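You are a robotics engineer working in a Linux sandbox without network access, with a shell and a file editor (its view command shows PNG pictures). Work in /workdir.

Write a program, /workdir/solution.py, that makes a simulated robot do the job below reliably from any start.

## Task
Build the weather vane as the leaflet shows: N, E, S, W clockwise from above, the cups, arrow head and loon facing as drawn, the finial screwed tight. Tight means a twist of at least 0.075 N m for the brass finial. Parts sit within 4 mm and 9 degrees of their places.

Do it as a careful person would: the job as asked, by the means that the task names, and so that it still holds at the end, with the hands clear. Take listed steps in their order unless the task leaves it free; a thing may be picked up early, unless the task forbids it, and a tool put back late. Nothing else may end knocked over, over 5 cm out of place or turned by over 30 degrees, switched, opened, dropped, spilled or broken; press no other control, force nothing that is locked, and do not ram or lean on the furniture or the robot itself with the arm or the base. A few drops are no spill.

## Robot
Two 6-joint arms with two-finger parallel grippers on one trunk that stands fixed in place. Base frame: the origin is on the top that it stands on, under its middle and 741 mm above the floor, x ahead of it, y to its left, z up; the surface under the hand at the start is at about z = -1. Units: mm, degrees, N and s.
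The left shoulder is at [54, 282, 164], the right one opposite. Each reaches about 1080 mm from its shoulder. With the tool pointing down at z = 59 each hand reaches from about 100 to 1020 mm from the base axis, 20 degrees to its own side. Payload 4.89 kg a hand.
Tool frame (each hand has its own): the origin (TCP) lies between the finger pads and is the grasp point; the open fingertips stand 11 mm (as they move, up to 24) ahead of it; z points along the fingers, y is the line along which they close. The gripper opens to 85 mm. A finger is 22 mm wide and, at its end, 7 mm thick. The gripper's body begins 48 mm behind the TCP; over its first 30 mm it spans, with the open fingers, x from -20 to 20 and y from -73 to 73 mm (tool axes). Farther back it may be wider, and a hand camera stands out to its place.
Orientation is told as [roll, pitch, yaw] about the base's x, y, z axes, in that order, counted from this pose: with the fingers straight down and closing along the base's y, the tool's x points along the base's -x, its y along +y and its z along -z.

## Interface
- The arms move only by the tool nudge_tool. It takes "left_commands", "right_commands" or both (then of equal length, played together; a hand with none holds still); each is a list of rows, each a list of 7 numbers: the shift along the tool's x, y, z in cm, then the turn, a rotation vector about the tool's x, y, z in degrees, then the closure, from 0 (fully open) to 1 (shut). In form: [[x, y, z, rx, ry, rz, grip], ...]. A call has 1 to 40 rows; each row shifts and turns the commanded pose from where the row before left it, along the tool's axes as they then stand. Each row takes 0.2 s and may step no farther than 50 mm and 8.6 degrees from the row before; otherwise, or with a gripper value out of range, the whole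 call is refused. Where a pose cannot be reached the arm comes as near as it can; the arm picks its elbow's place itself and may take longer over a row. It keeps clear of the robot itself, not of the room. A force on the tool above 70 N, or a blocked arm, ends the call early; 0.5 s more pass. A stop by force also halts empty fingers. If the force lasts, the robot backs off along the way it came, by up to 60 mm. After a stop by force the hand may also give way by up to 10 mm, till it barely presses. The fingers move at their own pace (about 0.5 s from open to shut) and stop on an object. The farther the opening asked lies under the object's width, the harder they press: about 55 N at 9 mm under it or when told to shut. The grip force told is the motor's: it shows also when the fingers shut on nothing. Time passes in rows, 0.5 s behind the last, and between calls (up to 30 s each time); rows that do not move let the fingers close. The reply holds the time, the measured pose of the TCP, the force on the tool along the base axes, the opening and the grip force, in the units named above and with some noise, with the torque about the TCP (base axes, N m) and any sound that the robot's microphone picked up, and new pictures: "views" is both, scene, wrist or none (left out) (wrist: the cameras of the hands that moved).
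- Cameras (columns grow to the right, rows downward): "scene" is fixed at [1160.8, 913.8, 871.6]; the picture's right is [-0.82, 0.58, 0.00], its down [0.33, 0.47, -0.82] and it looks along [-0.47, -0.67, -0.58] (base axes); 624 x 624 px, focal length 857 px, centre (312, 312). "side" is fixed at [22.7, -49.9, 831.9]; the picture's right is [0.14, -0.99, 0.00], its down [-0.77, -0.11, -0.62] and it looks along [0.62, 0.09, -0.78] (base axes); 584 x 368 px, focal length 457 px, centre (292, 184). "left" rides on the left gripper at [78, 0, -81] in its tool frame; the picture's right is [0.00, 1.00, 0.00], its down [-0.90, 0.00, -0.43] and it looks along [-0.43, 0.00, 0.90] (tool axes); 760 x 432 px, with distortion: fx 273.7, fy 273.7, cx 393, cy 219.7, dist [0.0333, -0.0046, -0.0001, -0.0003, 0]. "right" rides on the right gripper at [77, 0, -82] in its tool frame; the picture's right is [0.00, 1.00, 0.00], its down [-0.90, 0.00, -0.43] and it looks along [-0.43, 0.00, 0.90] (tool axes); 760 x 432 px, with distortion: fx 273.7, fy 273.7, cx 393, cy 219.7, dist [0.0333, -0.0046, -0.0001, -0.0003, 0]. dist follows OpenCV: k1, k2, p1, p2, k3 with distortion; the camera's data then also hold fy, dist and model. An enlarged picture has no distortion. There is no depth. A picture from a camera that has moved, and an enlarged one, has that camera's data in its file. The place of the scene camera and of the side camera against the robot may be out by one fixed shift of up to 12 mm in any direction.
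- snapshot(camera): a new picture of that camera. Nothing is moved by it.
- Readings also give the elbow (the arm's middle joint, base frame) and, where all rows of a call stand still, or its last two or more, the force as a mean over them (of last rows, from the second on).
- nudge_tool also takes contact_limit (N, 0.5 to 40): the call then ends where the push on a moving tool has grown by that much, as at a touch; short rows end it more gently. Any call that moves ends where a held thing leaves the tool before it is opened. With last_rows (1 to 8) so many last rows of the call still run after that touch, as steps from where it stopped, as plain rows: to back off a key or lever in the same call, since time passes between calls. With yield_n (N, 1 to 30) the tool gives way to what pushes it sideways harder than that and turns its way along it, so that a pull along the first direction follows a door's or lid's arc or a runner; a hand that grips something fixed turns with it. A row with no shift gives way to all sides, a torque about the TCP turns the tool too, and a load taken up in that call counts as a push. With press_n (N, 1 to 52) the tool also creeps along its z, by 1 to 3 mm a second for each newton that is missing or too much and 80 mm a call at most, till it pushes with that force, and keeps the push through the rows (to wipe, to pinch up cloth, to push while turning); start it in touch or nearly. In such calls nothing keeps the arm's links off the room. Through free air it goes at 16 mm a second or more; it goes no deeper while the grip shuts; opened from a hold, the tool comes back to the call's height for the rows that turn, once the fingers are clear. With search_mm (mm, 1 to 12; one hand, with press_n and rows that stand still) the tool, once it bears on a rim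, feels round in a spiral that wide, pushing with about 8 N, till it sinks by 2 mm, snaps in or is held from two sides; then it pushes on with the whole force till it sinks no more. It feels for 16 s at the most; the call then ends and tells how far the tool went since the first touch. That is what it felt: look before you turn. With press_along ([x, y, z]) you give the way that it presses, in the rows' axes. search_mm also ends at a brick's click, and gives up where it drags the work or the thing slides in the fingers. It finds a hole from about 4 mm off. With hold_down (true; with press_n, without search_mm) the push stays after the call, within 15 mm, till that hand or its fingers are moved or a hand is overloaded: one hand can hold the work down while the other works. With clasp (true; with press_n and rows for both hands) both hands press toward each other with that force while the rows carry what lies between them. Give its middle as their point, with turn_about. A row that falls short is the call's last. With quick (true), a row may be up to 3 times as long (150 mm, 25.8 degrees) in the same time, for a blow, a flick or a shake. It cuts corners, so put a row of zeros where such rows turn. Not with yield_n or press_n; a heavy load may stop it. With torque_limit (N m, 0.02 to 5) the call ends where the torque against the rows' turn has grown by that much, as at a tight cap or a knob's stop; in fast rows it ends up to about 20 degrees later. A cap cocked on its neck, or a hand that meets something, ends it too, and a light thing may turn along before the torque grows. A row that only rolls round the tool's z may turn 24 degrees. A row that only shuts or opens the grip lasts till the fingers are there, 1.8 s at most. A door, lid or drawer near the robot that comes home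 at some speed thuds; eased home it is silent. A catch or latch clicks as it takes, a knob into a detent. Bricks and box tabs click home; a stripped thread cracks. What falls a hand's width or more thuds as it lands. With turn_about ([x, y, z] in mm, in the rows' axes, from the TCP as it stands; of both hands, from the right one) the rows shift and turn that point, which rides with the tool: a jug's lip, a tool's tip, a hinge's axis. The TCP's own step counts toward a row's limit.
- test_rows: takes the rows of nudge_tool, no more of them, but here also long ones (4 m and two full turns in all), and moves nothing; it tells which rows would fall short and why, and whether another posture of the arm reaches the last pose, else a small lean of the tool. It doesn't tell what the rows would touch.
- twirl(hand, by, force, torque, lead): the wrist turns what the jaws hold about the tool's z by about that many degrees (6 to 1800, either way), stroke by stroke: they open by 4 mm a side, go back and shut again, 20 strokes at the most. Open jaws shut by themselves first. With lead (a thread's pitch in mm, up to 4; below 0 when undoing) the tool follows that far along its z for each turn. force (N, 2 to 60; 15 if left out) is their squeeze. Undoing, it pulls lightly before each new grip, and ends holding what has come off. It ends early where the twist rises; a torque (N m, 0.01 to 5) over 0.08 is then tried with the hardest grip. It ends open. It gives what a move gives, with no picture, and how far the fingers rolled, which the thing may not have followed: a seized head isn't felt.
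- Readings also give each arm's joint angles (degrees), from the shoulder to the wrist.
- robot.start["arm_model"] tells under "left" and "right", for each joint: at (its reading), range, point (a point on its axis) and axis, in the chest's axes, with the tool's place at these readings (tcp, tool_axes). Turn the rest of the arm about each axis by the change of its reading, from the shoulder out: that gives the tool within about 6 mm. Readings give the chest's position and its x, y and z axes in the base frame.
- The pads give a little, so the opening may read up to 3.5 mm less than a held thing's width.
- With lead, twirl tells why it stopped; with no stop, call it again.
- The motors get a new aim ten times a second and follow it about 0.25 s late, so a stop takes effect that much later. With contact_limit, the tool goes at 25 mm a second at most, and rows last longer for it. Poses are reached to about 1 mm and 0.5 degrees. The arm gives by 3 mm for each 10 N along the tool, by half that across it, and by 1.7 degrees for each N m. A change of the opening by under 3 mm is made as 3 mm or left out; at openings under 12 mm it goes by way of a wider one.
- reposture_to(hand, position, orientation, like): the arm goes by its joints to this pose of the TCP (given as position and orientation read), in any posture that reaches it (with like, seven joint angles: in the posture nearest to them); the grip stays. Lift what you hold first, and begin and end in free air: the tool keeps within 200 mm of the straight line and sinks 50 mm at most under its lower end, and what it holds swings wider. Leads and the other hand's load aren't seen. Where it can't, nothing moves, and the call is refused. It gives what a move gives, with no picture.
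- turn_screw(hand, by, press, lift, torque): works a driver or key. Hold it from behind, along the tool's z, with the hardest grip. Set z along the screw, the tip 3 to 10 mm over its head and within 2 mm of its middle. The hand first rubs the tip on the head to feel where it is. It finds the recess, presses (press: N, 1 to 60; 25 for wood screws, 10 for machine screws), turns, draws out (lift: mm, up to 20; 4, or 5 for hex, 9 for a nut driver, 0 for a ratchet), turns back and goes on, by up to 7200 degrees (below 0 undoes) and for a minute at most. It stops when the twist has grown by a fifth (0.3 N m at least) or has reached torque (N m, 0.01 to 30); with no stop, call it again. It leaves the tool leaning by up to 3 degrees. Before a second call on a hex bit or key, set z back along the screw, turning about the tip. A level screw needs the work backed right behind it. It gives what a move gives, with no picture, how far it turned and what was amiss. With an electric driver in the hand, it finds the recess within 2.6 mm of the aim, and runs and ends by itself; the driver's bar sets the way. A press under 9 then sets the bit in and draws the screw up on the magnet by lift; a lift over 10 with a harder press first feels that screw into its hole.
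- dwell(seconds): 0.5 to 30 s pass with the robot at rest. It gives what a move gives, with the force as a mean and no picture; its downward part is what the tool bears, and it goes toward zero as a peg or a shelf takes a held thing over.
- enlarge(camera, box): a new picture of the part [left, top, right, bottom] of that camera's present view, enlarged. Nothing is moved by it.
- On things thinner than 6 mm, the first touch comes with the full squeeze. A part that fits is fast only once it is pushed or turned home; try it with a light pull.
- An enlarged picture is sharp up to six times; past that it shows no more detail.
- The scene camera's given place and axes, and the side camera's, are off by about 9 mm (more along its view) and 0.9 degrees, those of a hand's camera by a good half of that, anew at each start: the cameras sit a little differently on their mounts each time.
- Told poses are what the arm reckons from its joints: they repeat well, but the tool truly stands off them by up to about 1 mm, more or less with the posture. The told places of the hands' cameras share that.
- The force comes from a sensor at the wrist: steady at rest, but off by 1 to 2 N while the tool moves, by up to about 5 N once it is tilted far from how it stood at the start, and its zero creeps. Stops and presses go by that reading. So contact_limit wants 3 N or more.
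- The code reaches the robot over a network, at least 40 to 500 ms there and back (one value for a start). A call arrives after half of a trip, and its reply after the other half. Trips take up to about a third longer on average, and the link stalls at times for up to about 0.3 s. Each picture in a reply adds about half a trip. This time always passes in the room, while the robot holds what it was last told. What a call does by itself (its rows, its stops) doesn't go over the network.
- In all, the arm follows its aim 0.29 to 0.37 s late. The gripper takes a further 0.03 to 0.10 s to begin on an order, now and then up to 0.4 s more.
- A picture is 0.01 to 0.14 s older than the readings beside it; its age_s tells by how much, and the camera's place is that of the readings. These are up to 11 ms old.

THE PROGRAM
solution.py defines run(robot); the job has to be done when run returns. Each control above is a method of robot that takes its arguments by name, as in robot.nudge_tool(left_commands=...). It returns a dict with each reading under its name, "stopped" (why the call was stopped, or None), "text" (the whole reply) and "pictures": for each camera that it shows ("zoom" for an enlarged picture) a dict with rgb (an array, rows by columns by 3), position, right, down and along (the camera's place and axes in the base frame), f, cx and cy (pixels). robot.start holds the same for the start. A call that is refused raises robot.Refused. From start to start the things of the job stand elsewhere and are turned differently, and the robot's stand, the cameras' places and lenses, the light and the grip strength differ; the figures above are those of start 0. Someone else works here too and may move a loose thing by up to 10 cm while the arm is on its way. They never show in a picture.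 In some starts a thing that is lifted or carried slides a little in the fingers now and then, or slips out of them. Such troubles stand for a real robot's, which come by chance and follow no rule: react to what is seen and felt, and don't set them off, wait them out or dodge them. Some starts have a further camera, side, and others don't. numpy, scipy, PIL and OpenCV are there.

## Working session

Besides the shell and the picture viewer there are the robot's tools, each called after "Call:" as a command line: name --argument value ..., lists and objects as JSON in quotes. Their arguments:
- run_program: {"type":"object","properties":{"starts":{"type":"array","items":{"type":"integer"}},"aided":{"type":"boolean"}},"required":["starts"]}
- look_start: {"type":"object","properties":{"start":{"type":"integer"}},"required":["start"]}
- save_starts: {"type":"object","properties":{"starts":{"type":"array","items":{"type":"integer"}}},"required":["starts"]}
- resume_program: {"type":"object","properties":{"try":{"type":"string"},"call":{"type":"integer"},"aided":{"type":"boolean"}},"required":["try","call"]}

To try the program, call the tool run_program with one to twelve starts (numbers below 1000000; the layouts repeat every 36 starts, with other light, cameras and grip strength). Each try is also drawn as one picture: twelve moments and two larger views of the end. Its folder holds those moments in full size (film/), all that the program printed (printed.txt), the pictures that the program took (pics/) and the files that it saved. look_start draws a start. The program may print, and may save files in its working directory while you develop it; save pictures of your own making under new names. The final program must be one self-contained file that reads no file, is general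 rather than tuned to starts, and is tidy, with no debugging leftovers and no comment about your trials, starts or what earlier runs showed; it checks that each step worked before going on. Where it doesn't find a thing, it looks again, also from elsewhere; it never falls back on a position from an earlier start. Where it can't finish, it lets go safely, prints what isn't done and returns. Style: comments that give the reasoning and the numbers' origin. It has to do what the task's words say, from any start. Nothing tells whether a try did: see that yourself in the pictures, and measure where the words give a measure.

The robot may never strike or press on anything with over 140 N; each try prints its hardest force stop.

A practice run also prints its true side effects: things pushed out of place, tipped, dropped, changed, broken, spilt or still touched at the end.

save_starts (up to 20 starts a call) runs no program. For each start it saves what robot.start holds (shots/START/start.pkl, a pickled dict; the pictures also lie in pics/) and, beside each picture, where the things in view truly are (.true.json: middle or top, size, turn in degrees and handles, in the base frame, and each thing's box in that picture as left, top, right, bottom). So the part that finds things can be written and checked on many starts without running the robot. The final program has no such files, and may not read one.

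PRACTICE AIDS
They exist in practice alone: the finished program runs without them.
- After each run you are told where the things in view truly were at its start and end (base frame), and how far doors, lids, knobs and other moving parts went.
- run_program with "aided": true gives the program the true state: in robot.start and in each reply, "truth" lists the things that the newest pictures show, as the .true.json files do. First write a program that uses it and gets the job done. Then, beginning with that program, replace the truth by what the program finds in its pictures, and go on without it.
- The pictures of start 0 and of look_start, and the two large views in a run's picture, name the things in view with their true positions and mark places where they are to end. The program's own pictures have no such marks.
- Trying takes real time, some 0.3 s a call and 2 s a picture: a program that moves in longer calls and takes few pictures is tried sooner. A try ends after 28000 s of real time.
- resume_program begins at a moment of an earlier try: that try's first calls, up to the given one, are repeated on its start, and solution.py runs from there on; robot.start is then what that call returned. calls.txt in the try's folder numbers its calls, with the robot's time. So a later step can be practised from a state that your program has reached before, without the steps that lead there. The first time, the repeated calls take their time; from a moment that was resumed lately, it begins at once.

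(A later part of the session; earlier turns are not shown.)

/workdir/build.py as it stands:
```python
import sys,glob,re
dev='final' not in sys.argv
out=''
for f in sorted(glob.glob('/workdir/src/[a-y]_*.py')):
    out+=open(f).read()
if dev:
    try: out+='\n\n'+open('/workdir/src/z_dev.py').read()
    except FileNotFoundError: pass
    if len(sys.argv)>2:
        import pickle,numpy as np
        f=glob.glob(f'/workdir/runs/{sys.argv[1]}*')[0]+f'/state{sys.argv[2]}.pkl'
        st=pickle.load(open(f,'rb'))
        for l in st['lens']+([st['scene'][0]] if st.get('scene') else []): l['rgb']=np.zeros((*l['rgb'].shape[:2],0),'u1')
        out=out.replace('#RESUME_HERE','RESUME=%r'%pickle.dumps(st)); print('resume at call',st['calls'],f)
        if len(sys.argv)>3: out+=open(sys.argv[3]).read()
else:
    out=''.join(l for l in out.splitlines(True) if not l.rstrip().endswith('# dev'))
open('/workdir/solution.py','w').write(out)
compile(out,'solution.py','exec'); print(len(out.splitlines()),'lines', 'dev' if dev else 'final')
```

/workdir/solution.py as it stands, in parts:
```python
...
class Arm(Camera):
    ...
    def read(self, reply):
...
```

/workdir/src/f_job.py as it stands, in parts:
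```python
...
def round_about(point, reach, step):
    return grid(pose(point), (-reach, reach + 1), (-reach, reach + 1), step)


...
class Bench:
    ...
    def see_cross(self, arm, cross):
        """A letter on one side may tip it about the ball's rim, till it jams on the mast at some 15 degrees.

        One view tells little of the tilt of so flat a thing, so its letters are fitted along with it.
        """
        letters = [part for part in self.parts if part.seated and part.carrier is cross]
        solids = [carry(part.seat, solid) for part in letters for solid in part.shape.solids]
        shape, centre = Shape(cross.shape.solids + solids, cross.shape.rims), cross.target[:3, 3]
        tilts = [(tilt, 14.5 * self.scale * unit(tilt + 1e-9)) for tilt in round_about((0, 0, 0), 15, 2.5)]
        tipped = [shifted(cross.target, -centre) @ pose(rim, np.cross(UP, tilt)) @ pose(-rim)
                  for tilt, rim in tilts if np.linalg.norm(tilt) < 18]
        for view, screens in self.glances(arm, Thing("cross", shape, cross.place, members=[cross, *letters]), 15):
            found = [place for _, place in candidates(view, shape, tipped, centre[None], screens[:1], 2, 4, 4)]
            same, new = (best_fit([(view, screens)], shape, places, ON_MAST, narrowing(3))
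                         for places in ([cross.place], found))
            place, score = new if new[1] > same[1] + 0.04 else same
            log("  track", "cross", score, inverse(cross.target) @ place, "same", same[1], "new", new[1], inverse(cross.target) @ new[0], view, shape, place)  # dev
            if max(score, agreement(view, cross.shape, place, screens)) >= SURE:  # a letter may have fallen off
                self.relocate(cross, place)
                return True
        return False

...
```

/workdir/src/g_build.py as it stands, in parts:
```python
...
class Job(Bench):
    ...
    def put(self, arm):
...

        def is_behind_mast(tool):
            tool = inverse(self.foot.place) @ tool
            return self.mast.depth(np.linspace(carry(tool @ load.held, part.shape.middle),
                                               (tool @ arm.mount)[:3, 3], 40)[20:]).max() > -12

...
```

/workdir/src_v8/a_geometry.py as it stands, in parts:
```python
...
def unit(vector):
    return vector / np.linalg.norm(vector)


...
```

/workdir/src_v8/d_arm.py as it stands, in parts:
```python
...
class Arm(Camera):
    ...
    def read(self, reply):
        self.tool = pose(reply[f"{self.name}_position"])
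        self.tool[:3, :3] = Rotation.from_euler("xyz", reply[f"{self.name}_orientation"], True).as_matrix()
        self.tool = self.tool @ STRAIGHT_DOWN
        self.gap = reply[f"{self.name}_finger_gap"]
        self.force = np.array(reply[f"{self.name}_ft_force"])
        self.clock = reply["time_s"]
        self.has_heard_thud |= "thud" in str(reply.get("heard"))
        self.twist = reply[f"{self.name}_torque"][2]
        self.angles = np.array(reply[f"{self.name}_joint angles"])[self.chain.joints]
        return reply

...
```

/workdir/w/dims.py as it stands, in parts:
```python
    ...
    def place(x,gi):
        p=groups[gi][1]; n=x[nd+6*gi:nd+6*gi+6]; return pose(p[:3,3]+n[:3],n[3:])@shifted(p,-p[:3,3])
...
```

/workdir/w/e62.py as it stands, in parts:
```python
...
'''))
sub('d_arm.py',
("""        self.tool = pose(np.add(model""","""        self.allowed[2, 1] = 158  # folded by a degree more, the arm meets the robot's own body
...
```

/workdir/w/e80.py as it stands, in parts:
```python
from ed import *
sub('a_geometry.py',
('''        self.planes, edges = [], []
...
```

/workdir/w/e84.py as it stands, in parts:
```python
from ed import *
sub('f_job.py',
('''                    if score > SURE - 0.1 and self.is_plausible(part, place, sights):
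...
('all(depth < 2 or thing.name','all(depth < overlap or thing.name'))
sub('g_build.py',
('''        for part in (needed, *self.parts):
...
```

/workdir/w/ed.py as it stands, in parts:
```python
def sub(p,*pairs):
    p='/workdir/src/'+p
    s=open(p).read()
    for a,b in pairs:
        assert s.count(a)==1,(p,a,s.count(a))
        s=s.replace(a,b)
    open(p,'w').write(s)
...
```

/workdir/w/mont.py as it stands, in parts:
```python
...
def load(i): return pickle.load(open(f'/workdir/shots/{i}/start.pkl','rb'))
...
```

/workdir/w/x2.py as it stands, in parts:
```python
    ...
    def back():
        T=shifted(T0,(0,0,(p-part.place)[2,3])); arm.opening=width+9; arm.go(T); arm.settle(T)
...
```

Call:
run_program --starts '[255,256,257,258,259,260,261,262,263,264,265,266]'

```text
start 255: the program ran to its end; ended at 1501 s after 863 calls; force stops 0; side effects: none; picture: runs/035_start255/film.png
truly, at the start (base frame, mm): weather vane foot middle [490.0, 79.0, 115.0], turned 89.0 degrees; copper rain skirt middle [628.0, -197.0, 14.0], turned 89.0 degrees; large copper ball middle [630.0, -112.0, 22.0], turned 89.0 degrees; compass cross middle [450.0, -109.0, 11.0], turned 134.0 degrees; mast sleeve middle [558.0, -177.0, 28.0], turned 89.0 degrees; cup rotor middle [454.0, 279.0, 15.0], turned 89.0 degrees; small copper ball middle [559.0, 268.0, 17.0], turned 89.0 degrees; brass thrust ring middle [561.0, 353.0, 16.0], turned 89.0 degrees; vane bar middle [642.0, 77.0, 15.0], turned 89.0 degrees; north letter middle [485.0, -285.0, 31.0], turned 89.0 degrees; east letter middle [636.0, -287.0, 31.0], turned 89.0 degrees; south letter middle [561.0, -286.0, 31.0], turned 89.0 degrees; west letter middle [409.0, -284.0, 31.0],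 turned 89.0 degrees; wind cup middle [422.0, 449.0, 31.0], turned 89.0 degrees; wind cup middle [493.0, 448.0, 31.0], turned 89.0 degrees; wind cup middle [564.0, 447.0, 31.0], turned 89.0 degrees
truly, at the end (base frame, mm): weather vane foot middle [490.0, 79.0, 115.0], turned 89.0 degrees; copper rain skirt middle [490.0, 78.0, 35.0], turned 71.0 degrees; large copper ball middle [490.0, 79.0, 62.0], turned 98.0 degrees; compass cross middle [490.0, 79.0, 87.0], turned 89.0 degrees; mast sleeve middle [490.0, 79.0, 117.0], turned 80.0 degrees; cup rotor middle [503.0, 78.0, 151.0], turned 89.0 degrees; small copper ball middle [490.0, 78.0, 173.0], turned 61.0 degrees; brass thrust ring middle [490.0, 78.0, 190.0], turned 44.0 degrees; vane bar middle [490.0, 79.0, 204.0], turned -91.0 degrees; north letter middle [415.0, 80.0, 106.0], turned 179.0 degrees; east letter middle [492.0, 154.0, 106.0], turned 89.0 degrees; south letter middle [566.0, 77.0, 107.0], turned -1.0 degrees; west letter middle [489.0, 3.0, 107.0], turned 89.0 degrees; wind cup middle [465.0, 130.0, 167.0], turned 120.0 degrees; wind cup middle [547.0, 75.0, 167.0], turned -1.0 degrees; wind cup middle [458.0, 32.0, 167.0], turned -121.0 degrees
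The finial is tight, at 0.20 N m.
The weather vane is built.

start 256: the program ran to its end; ended at 1667 s after 990 calls; force stops 0; side effects: none; picture: runs/035_start256/film.png
truly, at the start (base frame, mm): weather vane foot middle [474.0, 105.0, 116.0], turned 97.0 degrees; copper rain skirt middle [652.0, -157.0, 13.0], turned 97.0 degrees; large copper ball middle [642.0, -70.0, 22.0], turned 97.0 degrees; compass cross middle [459.0, -93.0, 10.0], turned 142.0 degrees; mast sleeve middle [578.0, -147.0, 28.0], turned 97.0 degrees; cup rotor middle [410.0, 303.0, 14.0], turned 97.0 degrees; small copper ball middle [518.0, 306.0, 16.0], turned 97.0 degrees; brass thrust ring middle [508.0, 393.0, 15.0], turned 97.0 degrees; vane bar middle [628.0, 124.0, 14.0], turned 97.0 degrees; north letter middle [519.0, -266.0, 31.0], turned 97.0 degrees; east letter middle [673.0, -248.0, 31.0], turned 97.0 degrees; south letter middle [596.0, -257.0, 31.0], turned 97.0 degrees; west letter middle [442.0, -276.0, 31.0], turned 97.0 degrees; wind cup middle [354.0, 472.0, 31.0], turned 97.0 degrees; wind cup middle [426.0, 481.0, 31.0], turned 97.0 degrees; wind cup middle [499.0, 489.0, 31.0], turned 97.0 degrees
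truly, at the end (base frame, mm): weather vane foot middle [474.0, 105.0, 116.0], turned 97.0 degrees; copper rain skirt middle [474.0, 105.0, 35.0], turned 74.0 degrees; large copper ball middle [474.0, 105.0, 63.0], turned 118.0 degrees; compass cross middle [474.0, 105.0, 88.0], turned 96.0 degrees; mast sleeve middle [474.0, 105.0, 119.0], turned 117.0 degrees; cup rotor middle [487.0, 106.0, 154.0], turned 96.0 degrees; small copper ball middle [474.0, 104.0, 177.0], turned 70.0 degrees; brass thrust ring middle [474.0, 104.0, 194.0], turned 97.0 degrees; vane bar middle [474.0, 105.0, 208.0], turned -84.0 degrees; north letter middle [397.0, 97.0, 108.0], turned -174.0 degrees; east letter middle [465.0, 182.0, 108.0], turned 96.0 degrees; south letter middle [551.0, 113.0, 108.0], turned 6.0 degrees; west letter middle [483.0, 27.0, 108.0], turned -84.0 degrees; wind cup middle [532.0, 109.0, 170.0], turned 6.0 degrees; wind cup middle [441.0, 153.0, 170.0], turned 126.0 degrees; wind cup middle [448.0, 52.0, 170.0], turned -114.0 degrees
Trying again, since the right arm was stopped: stopped in row 38 (right hand): the held thing left the tool; the commanded pose is now the measured one.
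Trying again, since the left arm was stopped: stopped in row 7 (left hand): the held thing left the tool; the commanded pose is now the measured one.
The finial is tight, at 0.18 N m.
The weather vane is built.

start 257: the program ran to its end; ended at 1487 s after 911 calls; force stops 0; side effects: none; picture: runs/035_start257/film.png
truly, at the start (base frame, mm): weather vane foot middle [476.0, 107.0, 114.0], turned 95.0 degrees; copper rain skirt middle [648.0, -159.0, 11.0], turned 95.0 degrees; large copper ball middle [640.0, -72.0, 20.0], turned 95.0 degrees; compass cross middle [456.0, -90.0, 8.0], turned 140.0 degrees; mast sleeve middle [574.0, -147.0, 25.0], turned 95.0 degrees; cup rotor middle [417.0, 307.0, 12.0], turned 95.0 degrees; small copper ball middle [526.0, 307.0, 14.0], turned 95.0 degrees; brass thrust ring middle [517.0, 394.0, 13.0], turned 95.0 degrees; vane bar middle [631.0, 122.0, 12.0], turned 95.0 degrees; north letter middle [512.0, -265.0, 28.0], turned 95.0 degrees; east letter middle [667.0, -250.0, 28.0], turned 95.0 degrees; south letter middle [589.0, -258.0, 28.0], turned 95.0 degrees; west letter middle [435.0, -272.0, 28.0], turned 95.0 degrees; wind cup middle [365.0, 477.0, 28.0], turned 95.0 degrees; wind cup middle [438.0, 484.0, 28.0], turned 95.0 degrees; wind cup middle [510.0, 491.0, 28.0], turned 95.0 degrees
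truly, at the end (base frame, mm): weather vane foot middle [477.0, 108.0, 114.0], turned 95.0 degrees; copper rain skirt middle [477.0, 107.0, 32.0], turned 74.0 degrees; large copper ball middle [476.0, 108.0, 60.0], turned 118.0 degrees; compass cross middle [477.0, 108.0, 86.0], turned 95.0 degrees; mast sleeve middle [477.0, 108.0, 117.0], turned 81.0 degrees; cup rotor middle [490.0, 109.0, 152.0], turned 95.0 degrees; small copper ball middle [477.0, 108.0, 175.0], turned 59.0 degrees; brass thrust ring middle [477.0, 107.0, 191.0], turned 60.0 degrees; vane bar middle [477.0, 108.0, 206.0], turned 97.0 degrees; north letter middle [400.0, 101.0, 106.0], turned -175.0 degrees; east letter middle [470.0, 185.0, 106.0], turned 96.0 degrees; south letter middle [555.0, 115.0, 106.0], turned 6.0 degrees; west letter middle [484.0, 31.0, 106.0], turned -86.0 degrees; wind cup middle [446.0, 157.0, 168.0], turned 125.0 degrees; wind cup middle [535.0, 110.0, 168.0], turned 5.0 degrees; wind cup middle [451.0, 56.0, 168.0], turned -115.0 degrees
Trying again, since the left arm was stopped: stopped in row 13 (left hand): the held thing left the tool; the commanded pose is now the measured one.
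The finial is tight, at 0.13 N m.
The weather vane is built.

start 258: the program ran to its end; ended at 1463 s after 872 calls; force stops 0; side effects: none; picture: runs/035_start258/film.png
truly, at the start (base frame, mm): weather vane foot middle [488.0, 114.0, 125.0], turned 98.0 degrees; copper rain skirt middle [678.0, -151.0, 19.0], turned 98.0 degrees; large copper ball middle [665.0, -62.0, 28.0], turned 98.0 degrees; compass cross middle [478.0, -89.0, 16.0], turned 143.0 degrees; mast sleeve middle [601.0, -142.0, 34.0], turned 98.0 degrees; cup rotor middle [417.0, 315.0, 20.0], turned 98.0 degrees; small copper ball middle [529.0, 322.0, 22.0], turned 98.0 degrees; brass thrust ring middle [516.0, 410.0, 21.0], turned 98.0 degrees; vane bar middle [646.0, 137.0, 20.0], turned 98.0 degrees; north letter middle [544.0, -266.0, 37.0], turned 98.0 degrees; east letter middle [702.0, -243.0, 37.0], turned 98.0 degrees; south letter middle [623.0, -254.0, 37.0], turned 98.0 degrees; west letter middle [465.0, -277.0, 37.0], turned 98.0 degrees; wind cup middle [356.0, 488.0, 37.0], turned 98.0 degrees; wind cup middle [430.0, 499.0, 37.0], turned 98.0 degrees; wind cup middle [504.0, 509.0, 37.0], turned 98.0 degrees
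truly, at the end (base frame, mm): weather vane foot middle [489.0, 115.0, 125.0], turned 98.0 degrees; copper rain skirt middle [490.0, 116.0, 41.0], turned 80.0 degrees; large copper ball middle [490.0, 115.0, 70.0], turned 118.0 degrees; compass cross middle [490.0, 115.0, 95.0], turned 98.0 degrees; mast sleeve middle [490.0, 115.0, 127.0], turned 97.0 degrees; cup rotor middle [503.0, 117.0, 163.0], turned 99.0 degrees; small copper ball middle [490.0, 115.0, 187.0], turned 76.0 degrees; brass thrust ring middle [489.0, 115.0, 204.0], turned 69.0 degrees; vane bar middle [489.0, 115.0, 219.0], turned -81.0 degrees; north letter middle [411.0, 104.0, 116.0], turned -172.0 degrees; east letter middle [479.0, 194.0, 116.0], turned 98.0 degrees; south letter middle [569.0, 126.0, 116.0], turned 8.0 degrees; west letter middle [501.0, 36.0, 116.0], turned -82.0 degrees; wind cup middle [454.0, 163.0, 180.0], turned 129.0 degrees; wind cup middle [466.0, 60.0, 180.0], turned -111.0 degrees; wind cup middle [550.0, 122.0, 180.0], turned 9.0 degrees
The finial is tight, at 0.17 N m.
The weather vane is built.

start 259: the program ran to its end; ended at 1706 s after 891 calls; force stops 0; side effects: none; picture: runs/035_start259/film.png
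truly, at the start (base frame, mm): weather vane foot middle [476.0, 139.0, 119.0], turned 101.0 degrees; copper rain skirt middle [671.0, -109.0, 16.0], turned 101.0 degrees; large copper ball middle [654.0, -23.0, 25.0], turned 101.0 degrees; compass cross middle [474.0, -58.0, 13.0], turned 146.0 degrees; mast sleeve middle [596.0, -104.0, 31.0], turned 101.0 degrees; cup rotor middle [398.0, 330.0, 17.0], turned 101.0 degrees; small copper ball middle [505.0, 341.0, 19.0], turned 101.0 degrees; brass thrust ring middle [489.0, 426.0, 18.0], turned 101.0 degrees; vane bar middle [627.0, 168.0, 17.0], turned 101.0 degrees; north letter middle [546.0, -226.0, 34.0], turned 101.0 degrees; east letter middle [698.0, -197.0, 34.0], turned 101.0 degrees; south letter middle [622.0, -212.0, 34.0], turned 101.0 degrees; west letter middle [470.0, -241.0, 34.0], turned 101.0 degrees; wind cup middle [331.0, 494.0, 34.0], turned 101.0 degrees; wind cup middle [402.0, 508.0, 34.0], turned 101.0 degrees; wind cup middle [473.0, 522.0, 34.0], turned 101.0 degrees
truly, at the end (base frame, mm): weather vane foot middle [477.0, 139.0, 119.0], turned 100.0 degrees; copper rain skirt middle [477.0, 139.0, 38.0], turned 61.0 degrees; large copper ball middle [477.0, 140.0, 66.0], turned 122.0 degrees; compass cross middle [477.0, 140.0, 91.0], turned 99.0 degrees; mast sleeve middle [477.0, 140.0, 122.0], turned 109.0 degrees; cup rotor middle [490.0, 142.0, 156.0], turned 102.0 degrees; small copper ball middle [477.0, 139.0, 179.0], turned 77.0 degrees; brass thrust ring middle [477.0, 140.0, 196.0], turned 104.0 degrees; vane bar middle [477.0, 140.0, 210.0], turned -80.0 degrees; north letter middle [401.0, 127.0, 111.0], turned -171.0 degrees; east letter middle [464.0, 216.0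, 111.0], turned 99.0 degrees; south letter middle [553.0, 152.0, 111.0], turned 9.0 degrees; west letter middle [489.0, 63.0, 111.0], turned -81.0 degrees; wind cup middle [457.0, 85.0, 173.0], turned -109.0 degrees; wind cup middle [441.0, 184.0, 173.0], turned 131.0 degrees; wind cup middle [534.0, 149.0, 173.0], turned 12.0 degrees
The finial is tight, at 0.20 N m.
The weather vane is built.

start 260: the program ran to its end; ended at 1489 s after 826 calls; force stops 0; side effects: none; picture: runs/035_start260/film.png
truly, at the start (base frame, mm): weather vane foot middle [497.0, 23.0, 120.0], turned 85.0 degrees; copper rain skirt middle [617.0, -269.0, 17.0], turned 85.0 degrees; large copper ball middle [624.0, -182.0, 26.0], turned 85.0 degrees; compass cross middle [441.0, -166.0, 14.0], turned 130.0 degrees; mast sleeve middle [546.0, -243.0, 32.0], turned 85.0 degrees; cup rotor middle [474.0, 229.0, 18.0], turned 85.0 degrees; small copper ball middle [581.0, 210.0, 20.0], turned 85.0 degrees; brass thrust ring middle [588.0, 297.0, 19.0], turned 85.0 degrees; vane bar middle [651.0, 10.0, 18.0], turned 85.0 degrees; north letter middle [464.0, -348.0, 34.0], turned 85.0 degrees; east letter middle [618.0, -361.0, 34.0], turned 85.0 degrees; south letter middle [541.0, -355.0, 34.0], turned 85.0 degrees; west letter middle [387.0, -341.0, 34.0], turned 85.0 degrees; wind cup middle [455.0, 406.0, 34.0], turned 85.0 degrees; wind cup middle [527.0, 399.0, 34.0], turned 85.0 degrees; wind cup middle [599.0, 393.0, 34.0], turned 85.0 degrees
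truly, at the end (base frame, mm): weather vane foot middle [497.0, 23.0, 120.0], turned 85.0 degrees; copper rain skirt middle [497.0, 23.0, 38.0], turned 80.0 degrees; large copper ball middle [497.0, 23.0, 66.0], turned 110.0 degrees; compass cross middle [496.0, 23.0, 91.0], turned 85.0 degrees; mast sleeve middle [497.0, 23.0, 122.0], turned 77.0 degrees; cup rotor middle [510.0, 22.0, 157.0], turned 85.0 degrees; small copper ball middle [497.0, 23.0, 180.0], turned 63.0 degrees; brass thrust ring middle [497.0, 23.0, 197.0], turned 72.0 degrees; vane bar middle [497.0, 23.0, 211.0], turned -95.0 degrees; north letter middle [420.0, 30.0, 112.0], turned 175.0 degrees; east letter middle [504.0, 100.0, 112.0], turned 85.0 degrees; south letter middle [574.0, 16.0, 112.0], turned -5.0 degrees; west letter middle [490.0, -54.0, 112.0], turned -95.0 degrees; wind cup middle [461.0, -23.0, 173.0], turned -125.0 degrees; wind cup middle [554.0, 16.0, 174.0], turned -5.0 degrees; wind cup middle [474.0, 77.0, 174.0], turned 115.0 degrees
The finial is tight, at 0.16 N m.
The weather vane is built.

start 261: the program ran to its end; ended at 1693 s after 906 calls; force stops 0; side effects: none; picture: runs/035_start261/film.png
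truly, at the start (base frame, mm): weather vane foot middle [505.0, 13.0, 112.0], turned 87.0 degrees; copper rain skirt middle [638.0, -276.0, 9.0], turned 87.0 degrees; large copper ball middle [642.0, -188.0, 18.0], turned 87.0 degrees; compass cross middle [457.0, -180.0, 6.0], turned 132.0 degrees; mast sleeve middle [566.0, -253.0, 23.0], turned 87.0 degrees; cup rotor middle [473.0, 218.0, 10.0], turned 87.0 degrees; small copper ball middle [581.0, 204.0, 12.0], turned 87.0 degrees; brass thrust ring middle [585.0, 291.0, 11.0], turned 87.0 degrees; vane bar middle [660.0, 6.0, 10.0], turned 87.0 degrees; north letter middle [488.0, -362.0, 26.0], turned 87.0 degrees; east letter middle [644.0, -369.0, 26.0], turned 87.0 degrees; south letter middle [566.0, -365.0, 26.0], turned 87.0 degrees; west letter middle [411.0, -358.0, 26.0], turned 87.0 degrees; wind cup middle [446.0, 395.0, 26.0], turned 87.0 degrees; wind cup middle [519.0, 392.0, 26.0], turned 87.0 degrees; wind cup middle [592.0, 389.0, 26.0], turned 87.0 degrees
truly, at the end (base frame, mm): weather vane foot middle [505.0, 11.0, 112.0], turned 87.0 degrees; copper rain skirt middle [505.0, 11.0, 30.0], turned 65.0 degrees; large copper ball middle [505.0, 11.0, 58.0], turned 111.0 degrees; compass cross middle [505.0, 11.0, 84.0], turned 87.0 degrees; mast sleeve middle [505.0, 11.0, 115.0], turned 135.0 degrees; cup rotor middle [518.0, 11.0, 150.0], turned 89.0 degrees; small copper ball middle [504.0, 11.0, 173.0], turned 72.0 degrees; brass thrust ring middle [505.0, 11.0, 190.0], turned 85.0 degrees; vane bar middle [505.0, 11.0, 205.0], turned -93.0 degrees; north letter middle [427.0, 15.0, 104.0], turned 177.0 degrees; east letter middle [508.0, 89.0, 104.0], turned 87.0 degrees;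 south letter middle [582.0, 8.0, 104.0], turned -3.0 degrees; west letter middle [501.0, -67.0, 104.0], turned -93.0 degrees; wind cup middle [564.0, 8.0, 166.0], turned -1.0 degrees; wind cup middle [480.0, 64.0, 166.0], turned 119.0 degrees; wind cup middle [473.0, -37.0, 166.0], turned -120.0 degrees
Trying again, since the cross caught 8 mm over its place.
The finial is tight, at 0.20 N m.
The weather vane is built.

start 262: the program ran to its end; ended at 1573 s after 883 calls; force stops 0; side effects: none; picture: runs/035_start262/film.png
truly, at the start (base frame, mm): weather vane foot middle [531.0, 50.0, 110.0], turned 89.0 degrees; copper rain skirt middle [666.0, -223.0, 11.0], turned 89.0 degrees; large copper ball middle [668.0, -139.0, 19.0], turned 89.0 degrees; compass cross middle [491.0, -136.0, 8.0], turned 134.0 degrees; mast sleeve middle [597.0, -203.0, 25.0], turned 89.0 degrees; cup rotor middle [495.0, 246.0, 12.0], turned 89.0 degrees; small copper ball middle [599.0, 235.0, 14.0], turned 89.0 degrees; brass thrust ring middle [601.0, 319.0, 13.0], turned 89.0 degrees; vane bar middle [680.0, 47.0, 12.0], turned 89.0 degrees; north letter middle [525.0, -309.0, 27.0], turned 89.0 degrees; east letter middle [674.0, -311.0, 27.0], turned 89.0 degrees; south letter middle [600.0, -310.0, 27.0], turned 89.0 degrees; west letter middle [451.0, -308.0, 27.0], turned 89.0 degrees; wind cup middle [465.0, 414.0, 27.0], turned 89.0 degrees; wind cup middle [534.0, 413.0, 27.0], turned 89.0 degrees; wind cup middle [604.0, 412.0, 27.0], turned 89.0 degrees
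truly, at the end (base frame, mm): weather vane foot middle [531.0, 49.0, 110.0], turned 89.0 degrees; copper rain skirt middle [531.0, 49.0, 31.0], turned 68.0 degrees; large copper ball middle [531.0, 49.0, 58.0], turned 112.0 degrees; compass cross middle [531.0, 49.0, 82.0], turned 89.0 degrees; mast sleeve middle [531.0, 49.0, 112.0], turned 94.0 degrees; cup rotor middle [544.0, 49.0, 145.0], turned 90.0 degrees; small copper ball middle [531.0, 49.0, 168.0], turned 97.0 degrees; brass thrust ring middle [531.0, 49.0, 183.0], turned 52.0 degrees; vane bar middle [531.0, 49.0, 197.0], turned -92.0 degrees; north letter middle [456.0, 50.0, 102.0], turned 178.0 degrees; east letter middle [532.0, 123.0, 102.0], turned 88.0 degrees; south letter middle [605.0, 47.0, 102.0], turned -1.0 degrees; west letter middle [530.0, -26.0, 102.0], turned -91.0 degrees; wind cup middle [506.0, 99.0, 161.0], turned 120.0 degrees; wind cup middle [587.0, 47.0, 161.0], turned 0.0 degrees; wind cup middle [502.0, 2.0, 161.0], turned -120.0 degrees
The finial is tight, at 0.15 N m.
The weather vane is built.

start 263: the program ran to its end; ended at 1700 s after 890 calls; force stops 0; side effects: none; picture: runs/035_start263/film.png
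truly, at the start (base frame, mm): weather vane foot middle [506.0, 48.0, 118.0], turned 90.0 degrees; copper rain skirt middle [651.0, -237.0, 14.0], turned 90.0 degrees; large copper ball middle [652.0, -149.0, 22.0], turned 90.0 degrees; compass cross middle [465.0, -148.0, 11.0], turned 135.0 degrees; mast sleeve middle [578.0, -217.0, 28.0], turned 90.0 degrees; cup rotor middle [467.0, 254.0, 15.0], turned 90.0 degrees; small copper ball middle [576.0, 244.0, 17.0], turned 90.0 degrees; brass thrust ring middle [577.0, 332.0, 16.0], turned 90.0 degrees; vane bar middle [663.0, 47.0, 15.0], turned 90.0 degrees; north letter middle [503.0, -329.0, 31.0], turned 90.0 degrees; east letter middle [660.0, -330.0, 31.0], turned 90.0 degrees; south letter middle [582.0, -330.0, 31.0], turned 90.0 degrees; west letter middle [425.0, -329.0, 31.0], turned 90.0 degrees; wind cup middle [433.0, 431.0, 31.0], turned 90.0 degrees; wind cup middle [506.0, 431.0, 31.0], turned 90.0 degrees; wind cup middle [580.0, 430.0, 31.0], turned 90.0 degrees
truly, at the end (base frame, mm): weather vane foot middle [506.0, 48.0, 118.0], turned 90.0 degrees; copper rain skirt middle [507.0, 48.0, 35.0], turned 68.0 degrees; large copper ball middle [506.0, 49.0, 63.0], turned 114.0 degrees; compass cross middle [506.0, 48.0, 89.0], turned 89.0 degrees; mast sleeve middle [507.0, 48.0, 120.0], turned 97.0 degrees; cup rotor middle [520.0, 48.0, 156.0], turned 90.0 degrees; small copper ball middle [507.0, 48.0, 179.0], turned 68.0 degrees; brass thrust ring middle [506.0, 49.0, 196.0], turned 78.0 degrees; vane bar middle [506.0, 48.0, 211.0], turned -92.0 degrees; north letter middle [428.0, 49.0, 109.0], turned 178.0 degrees; east letter middle [507.0, 126.0, 109.0], turned 89.0 degrees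; south letter middle [584.0, 47.0, 109.0], turned -1.0 degrees; west letter middle [505.0, -30.0, 109.0], turned -91.0 degrees; wind cup middle [480.0, 101.0, 172.0], turned 120.0 degrees; wind cup middle [475.0, -1.0, 172.0], turned -120.0 degrees; wind cup middle [565.0, 45.0, 172.0], turned -1.0 degrees
The finial is tight, at 0.21 N m.
The weather vane is built.

start 264: the program ran to its end; ended at 1449 s after 872 calls; force stops 0; side effects: none; picture: runs/035_start264/film.png
truly, at the start (base frame, mm): weather vane foot middle [479.0, 124.0, 119.0], turned 102.0 degrees; copper rain skirt middle [682.0, -122.0, 15.0], turned 102.0 degrees; large copper ball middle [663.0, -36.0, 24.0], turned 102.0 degrees; compass cross middle [482.0, -76.0, 12.0], turned 147.0 degrees; mast sleeve middle [606.0, -119.0, 29.0], turned 102.0 degrees; cup rotor middle [396.0, 316.0, 16.0], turned 102.0 degrees; small copper ball middle [505.0, 329.0, 18.0], turned 102.0 degrees; brass thrust ring middle [486.0, 415.0, 17.0], turned 102.0 degrees; vane bar middle [632.0, 157.0, 16.0], turned 102.0 degrees; north letter middle [558.0, -244.0, 32.0], turned 102.0 degrees; east letter middle [711.0, -211.0, 32.0], turned 102.0 degrees; south letter middle [635.0, -228.0, 32.0], turned 102.0 degrees; west letter middle [482.0, -261.0, 32.0], turned 102.0 degrees; wind cup middle [324.0, 481.0, 32.0], turned 102.0 degrees; wind cup middle [396.0, 496.0, 32.0], turned 102.0 degrees; wind cup middle [468.0, 511.0, 32.0], turned 102.0 degrees
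truly, at the end (base frame, mm): weather vane foot middle [479.0, 124.0, 119.0], turned 101.0 degrees; copper rain skirt middle [480.0, 124.0, 36.0], turned 67.0 degrees; large copper ball middle [479.0, 124.0, 65.0], turned 132.0 degrees; compass cross middle [479.0, 124.0, 90.0], turned -169.0 degrees; mast sleeve middle [479.0, 124.0, 121.0], turned 105.0 degrees; cup rotor middle [492.0, 127.0, 157.0], turned 102.0 degrees; small copper ball middle [479.0, 124.0, 180.0], turned 75.0 degrees; brass thrust ring middle [479.0, 124.0, 197.0], turned 80.0 degrees; vane bar middle [479.0, 124.0, 211.0], turned -79.0 degrees; north letter middle [403.0, 109.0, 110.0], turned -169.0 degrees; east letter middle [464.0, 201.0, 110.0], turned 101.0 degrees; south letter middle [556.0, 139.0, 110.0], turned 11.0 degrees; west letter middle [495.0, 48.0, 110.0], turned -79.0 degrees; wind cup middle [459.0, 69.0, 173.0], turned -108.0 degrees; wind cup middle [442.0, 169.0, 173.0], turned 132.0 degrees; wind cup middle [537.0, 134.0, 173.0], turned 12.0 degrees
Trying again, since the right arm was stopped: stopped in row 9 (right hand): the held thing left the tool; the commanded pose is now the measured one.
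The finial is tight, at 0.15 N m.
The weather vane is built.

start 265: the program ran to its end; ended at 1946 s after 966 calls; force stops 0; side effects: none; picture: runs/035_start265/film.png
truly, at the start (base frame, mm): weather vane foot middle [489.0, 51.0, 120.0], turned 86.0 degrees; copper rain skirt middle [617.0, -241.0, 16.0], turned 86.0 degrees; large copper ball middle [623.0, -153.0, 25.0], turned 86.0 degrees; compass cross middle [438.0, -141.0, 13.0], turned 131.0 degrees; mast sleeve middle [546.0, -217.0, 30.0], turned 86.0 degrees; cup rotor middle [461.0, 258.0, 17.0], turned 86.0 degrees; small copper ball middle [569.0, 241.0, 19.0], turned 86.0 degrees; brass thrust ring middle [575.0, 329.0, 18.0], turned 86.0 degrees; vane bar middle [645.0, 41.0, 17.0], turned 86.0 degrees; north letter middle [465.0, -324.0, 33.0], turned 86.0 degrees; east letter middle [621.0, -334.0, 33.0], turned 86.0 degrees; south letter middle [543.0, -329.0, 33.0], turned 86.0 degrees; west letter middle [388.0, -319.0, 33.0], turned 86.0 degrees; wind cup middle [437.0, 435.0, 33.0], turned 86.0 degrees; wind cup middle [510.0, 431.0, 33.0], turned 86.0 degrees; wind cup middle [583.0, 426.0, 33.0], turned 86.0 degrees
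truly, at the end (base frame, mm): weather vane foot middle [489.0, 50.0, 120.0], turned 86.0 degrees; copper rain skirt middle [488.0, 50.0, 37.0], turned 76.0 degrees; large copper ball middle [489.0, 50.0, 66.0], turned 108.0 degrees; compass cross middle [489.0, 50.0, 91.0], turned 86.0 degrees; mast sleeve middle [489.0, 50.0, 122.0], turned 97.0 degrees; cup rotor middle [482.0, 40.0, 157.0], turned -34.0 degrees; small copper ball middle [489.0, 50.0, 181.0], turned 64.0 degrees; brass thrust ring middle [489.0, 50.0, 197.0], turned 51.0 degrees; vane bar middle [489.0, 50.0, 212.0], turned -93.0 degrees; north letter middle [411.0, 56.0, 111.0], turned 174.0 degrees; east letter middle [494.0, 128.0, 111.0], turned 86.0 degrees; south letter middle [567.0, 45.0, 111.0], turned -4.0 degrees; west letter middle [484.0, -27.0, 111.0], turned -94.0 degrees; wind cup middle [455.0, 3.0, 174.0], turned -123.0 degrees; wind cup middle [466.0, 104.0, 174.0], turned 117.0 degrees; wind cup middle [548.0, 45.0, 174.0], turned -4.0 degrees
Trying again, since the cross caught 7 mm over its place.
Trying again, since the right arm was stopped: stopped in row 11 (right hand): the held thing left the tool; the commanded pose is now the measured one.
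Trying again, since the right arm fell short.
Trying again, since the right arm was stopped: stopped in row 11 (right hand): the held thing left the tool; the commanded pose is now the measured one.
Trying again, since the rotor is no longer where it was.
Trying again, since the left arm was stopped: stopped in row 4 (left hand): the held thing left the tool; the commanded pose is now the measured one.
The finial is tight, at 0.21 N m.
The weather vane is built.

start 266: the program ran to its end; ended at 1904 s after 897 calls; force stops 0; side effects: none; picture: runs/035_start266/film.png
truly, at the start (base frame, mm): weather vane foot middle [485.0, 112.0, 114.0], turned 97.0 degrees; copper rain skirt middle [661.0, -143.0, 13.0], turned 97.0 degrees; large copper ball middle [650.0, -58.0, 21.0], turned 97.0 degrees; compass cross middle [471.0, -81.0, 10.0], turned 142.0 degrees; mast sleeve middle [588.0, -133.0, 27.0], turned 97.0 degrees; cup rotor middle [420.0, 305.0, 14.0], turned 97.0 degrees; small copper ball middle [526.0, 309.0, 16.0], turned 97.0 degrees; brass thrust ring middle [515.0, 394.0, 15.0], turned 97.0 degrees; vane bar middle [635.0, 131.0, 14.0], turned 97.0 degrees; north letter middle [531.0, -251.0, 30.0], turned 97.0 degrees; east letter middle [682.0, -231.0, 30.0], turned 97.0 degrees; south letter middle [606.0, -241.0, 30.0], turned 97.0 degrees; west letter middle [456.0, -260.0, 30.0], turned 97.0 degrees; wind cup middle [364.0, 470.0, 30.0], turned 97.0 degrees; wind cup middle [435.0, 479.0, 30.0], turned 97.0 degrees; wind cup middle [506.0, 488.0, 30.0], turned 97.0 degrees
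truly, at the end (base frame, mm): weather vane foot middle [485.0, 112.0, 114.0], turned 97.0 degrees; copper rain skirt middle [486.0, 112.0, 34.0], turned 74.0 degrees; large copper ball middle [485.0, 113.0, 61.0], turned 119.0 degrees; compass cross middle [485.0, 112.0, 86.0], turned 97.0 degrees; mast sleeve middle [486.0, 112.0, 116.0], turned 120.0 degrees; cup rotor middle [498.0, 114.0, 150.0], turned 99.0 degrees; small copper ball middle [485.0, 112.0, 173.0], turned 120.0 degrees; brass thrust ring middle [486.0, 112.0, 190.0], turned 42.0 degrees; vane bar middle [485.0, 112.0, 204.0], turned 96.0 degrees; north letter middle [410.0, 103.0, 106.0], turned -173.0 degrees; east letter middle [476.0, 187.0, 106.0], turned 97.0 degrees; south letter middle [561.0, 121.0, 106.0], turned 7.0 degrees; west letter middle [495.0, 37.0, 106.0], turned -83.0 degrees; wind cup middle [542.0, 119.0, 167.0], turned 9.0 degrees; wind cup middle [463.0, 60.0, 167.0], turned -111.0 degrees; wind cup middle [452.0, 158.0, 167.0], turned 129.0 degrees
The finial is tight, at 0.15 N m.
The weather vane is built.
```

```bash
cd /workdir && cp -r src src_v9 && grep -B14 -A8 "fell short" runs/035_start265/log.txt | cut -c1-150; for d in runs/035_*; do echo "$d $(grep -h '^!! lost\|!! gone\|askew' $d/log.txt | cut -c1-45 | tr '\n' ';')"; done; grep -B6 -A6 "row 38" runs/035_start256/log.txt | cut -c1-130 | head -16
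```

```text
  seek [[-324.0, -97.0]] #43
  identify S [0.00 0.00 0.84] (-310.7 -85.6 15.0 |-175.3 -84.9 -148.8) #44
  identify S [0.00 0.00 0.84] (-310.7 -85.6 15.0 |-175.3 -84.9 -148.8) #45
plan S right tilts 40.06 54.86 cam -0.64 width 5.84 pinch [7.0, 0.0, 19.8]
  close 0.92 (-0.0 0.0 -0.1 |-0.0 -0.0 -0.0) #46
  shut 6.00 5.84 (1.2 -0.1 -0.1 |-0.0 -0.4 0.2) [-0.4, 0.1, -1.3]
  track foot 0.92 (0.1 0.3 0.0 |-0.0 -0.0 0.1) #47
  track cross 0.90 (-0.4 -0.2 0.2 |0.1 -0.3 0.3) same 0.90 new 0.90 (-0.4 -0.1 0.1 |0.2 -0.4 0.3) #48
  held 0.92 (0.3 0.1 -0.1 |-0.3 -0.1 -1.0) 5.60 #49
  side 0.55 0.86 #50
  free 0.89 0.90 (0.5 -0.3 -0.5 |-0.2 -0.1 0.9)
  free 0.89 0.90 (0.5 -0.3 -0.5 |-0.2 -0.4 0.7)
  down 6.17 (-0.6 0.2 6.5 |-0.1 0.3 0.2) [-0.6, -1.6, -1.5] 5.60
  down -1.50 (-0.5 -0.0 -1.3 |-0.1 0.3 0.2) [-0.2, -1.9, -1.0] 5.60
!! the right arm fell short
== call 295 t 656.10 cpu 161.79 wall 1215.95
  track cross 0.91 (-0.2 0.2 0.8 |0.2 0.1 0.3) same 0.91 new 0.91 (-0.2 0.3 0.6 |0.3 0.0 0.3) #51
  track S 0.95 (0.6 -0.0 0.2 |-0.2 -0.8 -0.0) #52
== call 299 t 661.60 cpu 162.74 wall 1222.15
plan E right tilts 0.14 0.24 cam 0.00 width 5.84 pinch [0.0, 0.0, 11.3]
  close 0.91 (-0.5 -0.4 0.0 |-0.0 -0.0 0.0) #53
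  shut 6.00 5.84 (0.2 0.5 -0.7 |0.3 0.1 -0.3) [0.0, -0.3, 0.4]
!! sound heard thud
runs/035_start255 
runs/035_start256 !! lost at (-167.3 -76.7 148.8 |-0.2 -1.1 -10;!! gone finial;!! lost at (377.8 -71.0 213.8 |-0.1 -0.0 -0.8;
runs/035_start257 !! lost at (91.4 -8.3 257.0 |0.3 -2.8 -0.1);
runs/035_start258 
runs/035_start259 
runs/035_start260 
runs/035_start261 
runs/035_start262 
runs/035_start263 
runs/035_start264 !! lost at (-70.3 41.1 232.7 |0.1 -0.0 11.8);
runs/035_start265 !! lost at (-291.1 -78.1 84.8 |-0.4 -0.0 56.3;!! lost at (-148.2 -50.7 133.5 |-0.2 -0.0 0.1;!! lost at (145.9 29.3 29.6 |0.0 0.2 29.6);
runs/035_start266 
  track N 0.86 (-1.9 -0.0 0.0 |0.0 2.0 0.0) #38
== call 243 t 449.00 cpu 132.82 wall 985.32
plan S right tilts 0.21 1.52 cam -0.00 width 5.80 pinch [-0.0, 0.0, 11.3]
  close 0.88 (0.2 0.4 0.0 |-0.0 0.0 -0.0) #39
  shut 5.60 5.80 (-0.0 -0.0 0.0 |0.1 0.1 -0.0) [-0.2, 0.1, 0.4]
!! sound heard thud
   stop: stopped in row 38 (right hand): the held thing left the tool; the comm
!! the right arm was stopped: stopped in row 38 (right hand): the held thing left the tool; the commanded pose is now the measured
== call 256 t 474.60 cpu 135.11 wall 1020.12
!! lost at (-167.3 -76.7 148.8 |-0.2 -1.1 -101.0)
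  track finial 0.02 (-0.5 0.1 -0.0 |-0.0 -0.0 0.0) #40
  track finial 0.02 (0.7 0.4 0.0 |-0.0 0.0 -0.0) #41
  track finial 0.01 (0.3 -0.3 0.0 |-0.0 0.0 -0.0) #42
  track finial 0.02 (-0.7 -0.3 -0.0 |0.0 -0.0 0.0) #43
```

```bash
cd /workdir && diff -r src src_v9 && python3 build.py final && awk 'length>120{print FILENAME": "FNR": "length}' solution.py; grep -n "log(\|snap(\|dump(\|open(\|pickle\|# dev\|import " solution.py; python3 -m pyflakes solution.py 2>&1 | head; python3 - <<'EOF'
import ast,re,collections
src=open('/workdir/solution.py').read(); t=ast.parse(src)
words=collections.Counter(re.findall(r'[A-Za-z_]\w*',src))
names=[n.name for n in ast.walk(t) if isinstance(n,(ast.FunctionDef,ast.ClassDef))]
names+=[a.asname or a.name for n in ast.walk(t) if isinstance(n,(ast.Import,ast.ImportFrom)) for a in n.names]
names+=[x.id for n in t.body if isinstance(n,ast.Assign) for tg in n.targets for x in ast.walk(tg) if isinstance(x,ast.Name)]
print('defined once only:',[n for n in names if words[n]<2])
loads={n.attr for n in ast.walk(t) if isinstance(n,ast.Attribute) and isinstance(n.ctx,ast.Load)}
print('attrs never read:',{n.attr for n in ast.walk(t) if isinstance(n,ast.Attribute) and isinstance(n.ctx,ast.Store)}-loads)
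for f in ast.walk(t):
    if isinstance(f,ast.FunctionDef):
        st={n.id for n in ast.walk(f) if isinstance(n,ast.Name) and isinstance(n.ctx,ast.Store)}|{a.arg for a in f.args.args}
        ld={n.id for n in ast.walk(f) if isinstance(n,ast.Name) and isinstance(n.ctx,ast.Load)}
        if st-ld-{'_','self'}: print('unused in',f.name,st-ld-{'_','self'})
EOF
grep -n -i "#.*\b\(start\|trial\|run\|runs\|earlier\|tried\)\b" solution.py | cut -c1-150; head -20 solution.py
```

```text
2142 lines final
1:from dataclasses import dataclass
2:from functools import cached_property, lru_cache, reduce
3:from itertools import chain, islice, product, takewhile
5:import cv2
6:import numpy as np
7:from scipy.spatial import ConvexHull, cKDTree
8:from scipy.spatial.distance import cdist
9:from scipy.spatial.transform import Rotation
1878:        def in_the_open():
1884:        for targets in chain(stands, in_the_open()):
python3.13: No module named pyflakes
defined once only: []
attrs never read: {'force'}
686:    # edges of board and table, but these run straight on for 70 mm and more.
1148:CLEAR = 0.78  # where many poses are tried, the best of the wrong ones come to 0.7
1654:PATIENCE = 1000  # seconds after which a step isn't tried again; one try takes 60, with a search 300
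from dataclasses import dataclass
from functools import cached_property, lru_cache, reduce
from itertools import chain, islice, product, takewhile

import cv2
import numpy as np
from scipy.spatial import ConvexHull, cKDTree
from scipy.spatial.distance import cdist
from scipy.spatial.transform import Rotation

UP = np.array([0.0, 0.0, 1.0])


# ------------------------------------------------------------------------------------------------
# Poses: 4 x 4 matrices, in mm and degrees
# ------------------------------------------------------------------------------------------------

def pose(position=(0, 0, 0), turn=(0, 0, 0)):
    """A pose from a position and a rotation vector."""
    matrix = np.eye(4)
```

```bash
cd /workdir && cat > w/e85.py <<'EOF'
from ed import *
sub('a_geometry.py',
('from dataclasses import dataclass\n','''"""Builds the weather vane as its leaflet shows.

Each part is a set of convex solids whose edges are fitted to enlarged pictures. The bare foot serves
to calibrate the cameras and to measure the kit's size; then the parts are sought on the board. One
arm at a time takes a part, looks how it sits in the fingers and where the vane stands now, lets it
down till it bears, and looks whether it is at its place. What has slipped out or been moved is sought
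and fetched again. The finial is turned in short strokes till the wrist feels the twist asked for.
The leaflet, where it is in a shoulder's way, is set aside, and at the end put back.
"""

from dataclasses import dataclass
'''))
sub('d_arm.py',('''_ft_force"])\n''','''_ft_force"])  # dev\n'''))
sub('f_job.py',
('''        tilts = [(tilt, 14.5 * self.scale * unit(tilt + 1e-9)) for tilt in round_about((0, 0, 0), 15, 2.5)]
''','''        # Each tilt goes with the point that it tips about: the ball's flat top has a radius of 14.5 mm.
        tilts = [(tilt, 14.5 * self.scale * unit(tilt + 1e-9)) for tilt in round_about((0, 0, 0), 15, 2.5)]
'''))
sub('g_build.py',
('''        def is_behind_mast(tool):
''','''        def is_behind_mast(tool):
            """Whether the mast comes within 12 mm of the nearer half of the camera's ray to the load."""
'''))
EOF
cd w && python3 e85.py && cd .. && python3 build.py final && awk 'length>120{print FILENAME": "FNR": "length}' solution.py; cp -r src src_v10; cp solution.py /tmp/final_v10.py; python3 -c "import solution; print('ok')"; rm -rf __pycache__
```

```text
2153 lines final
ok
```

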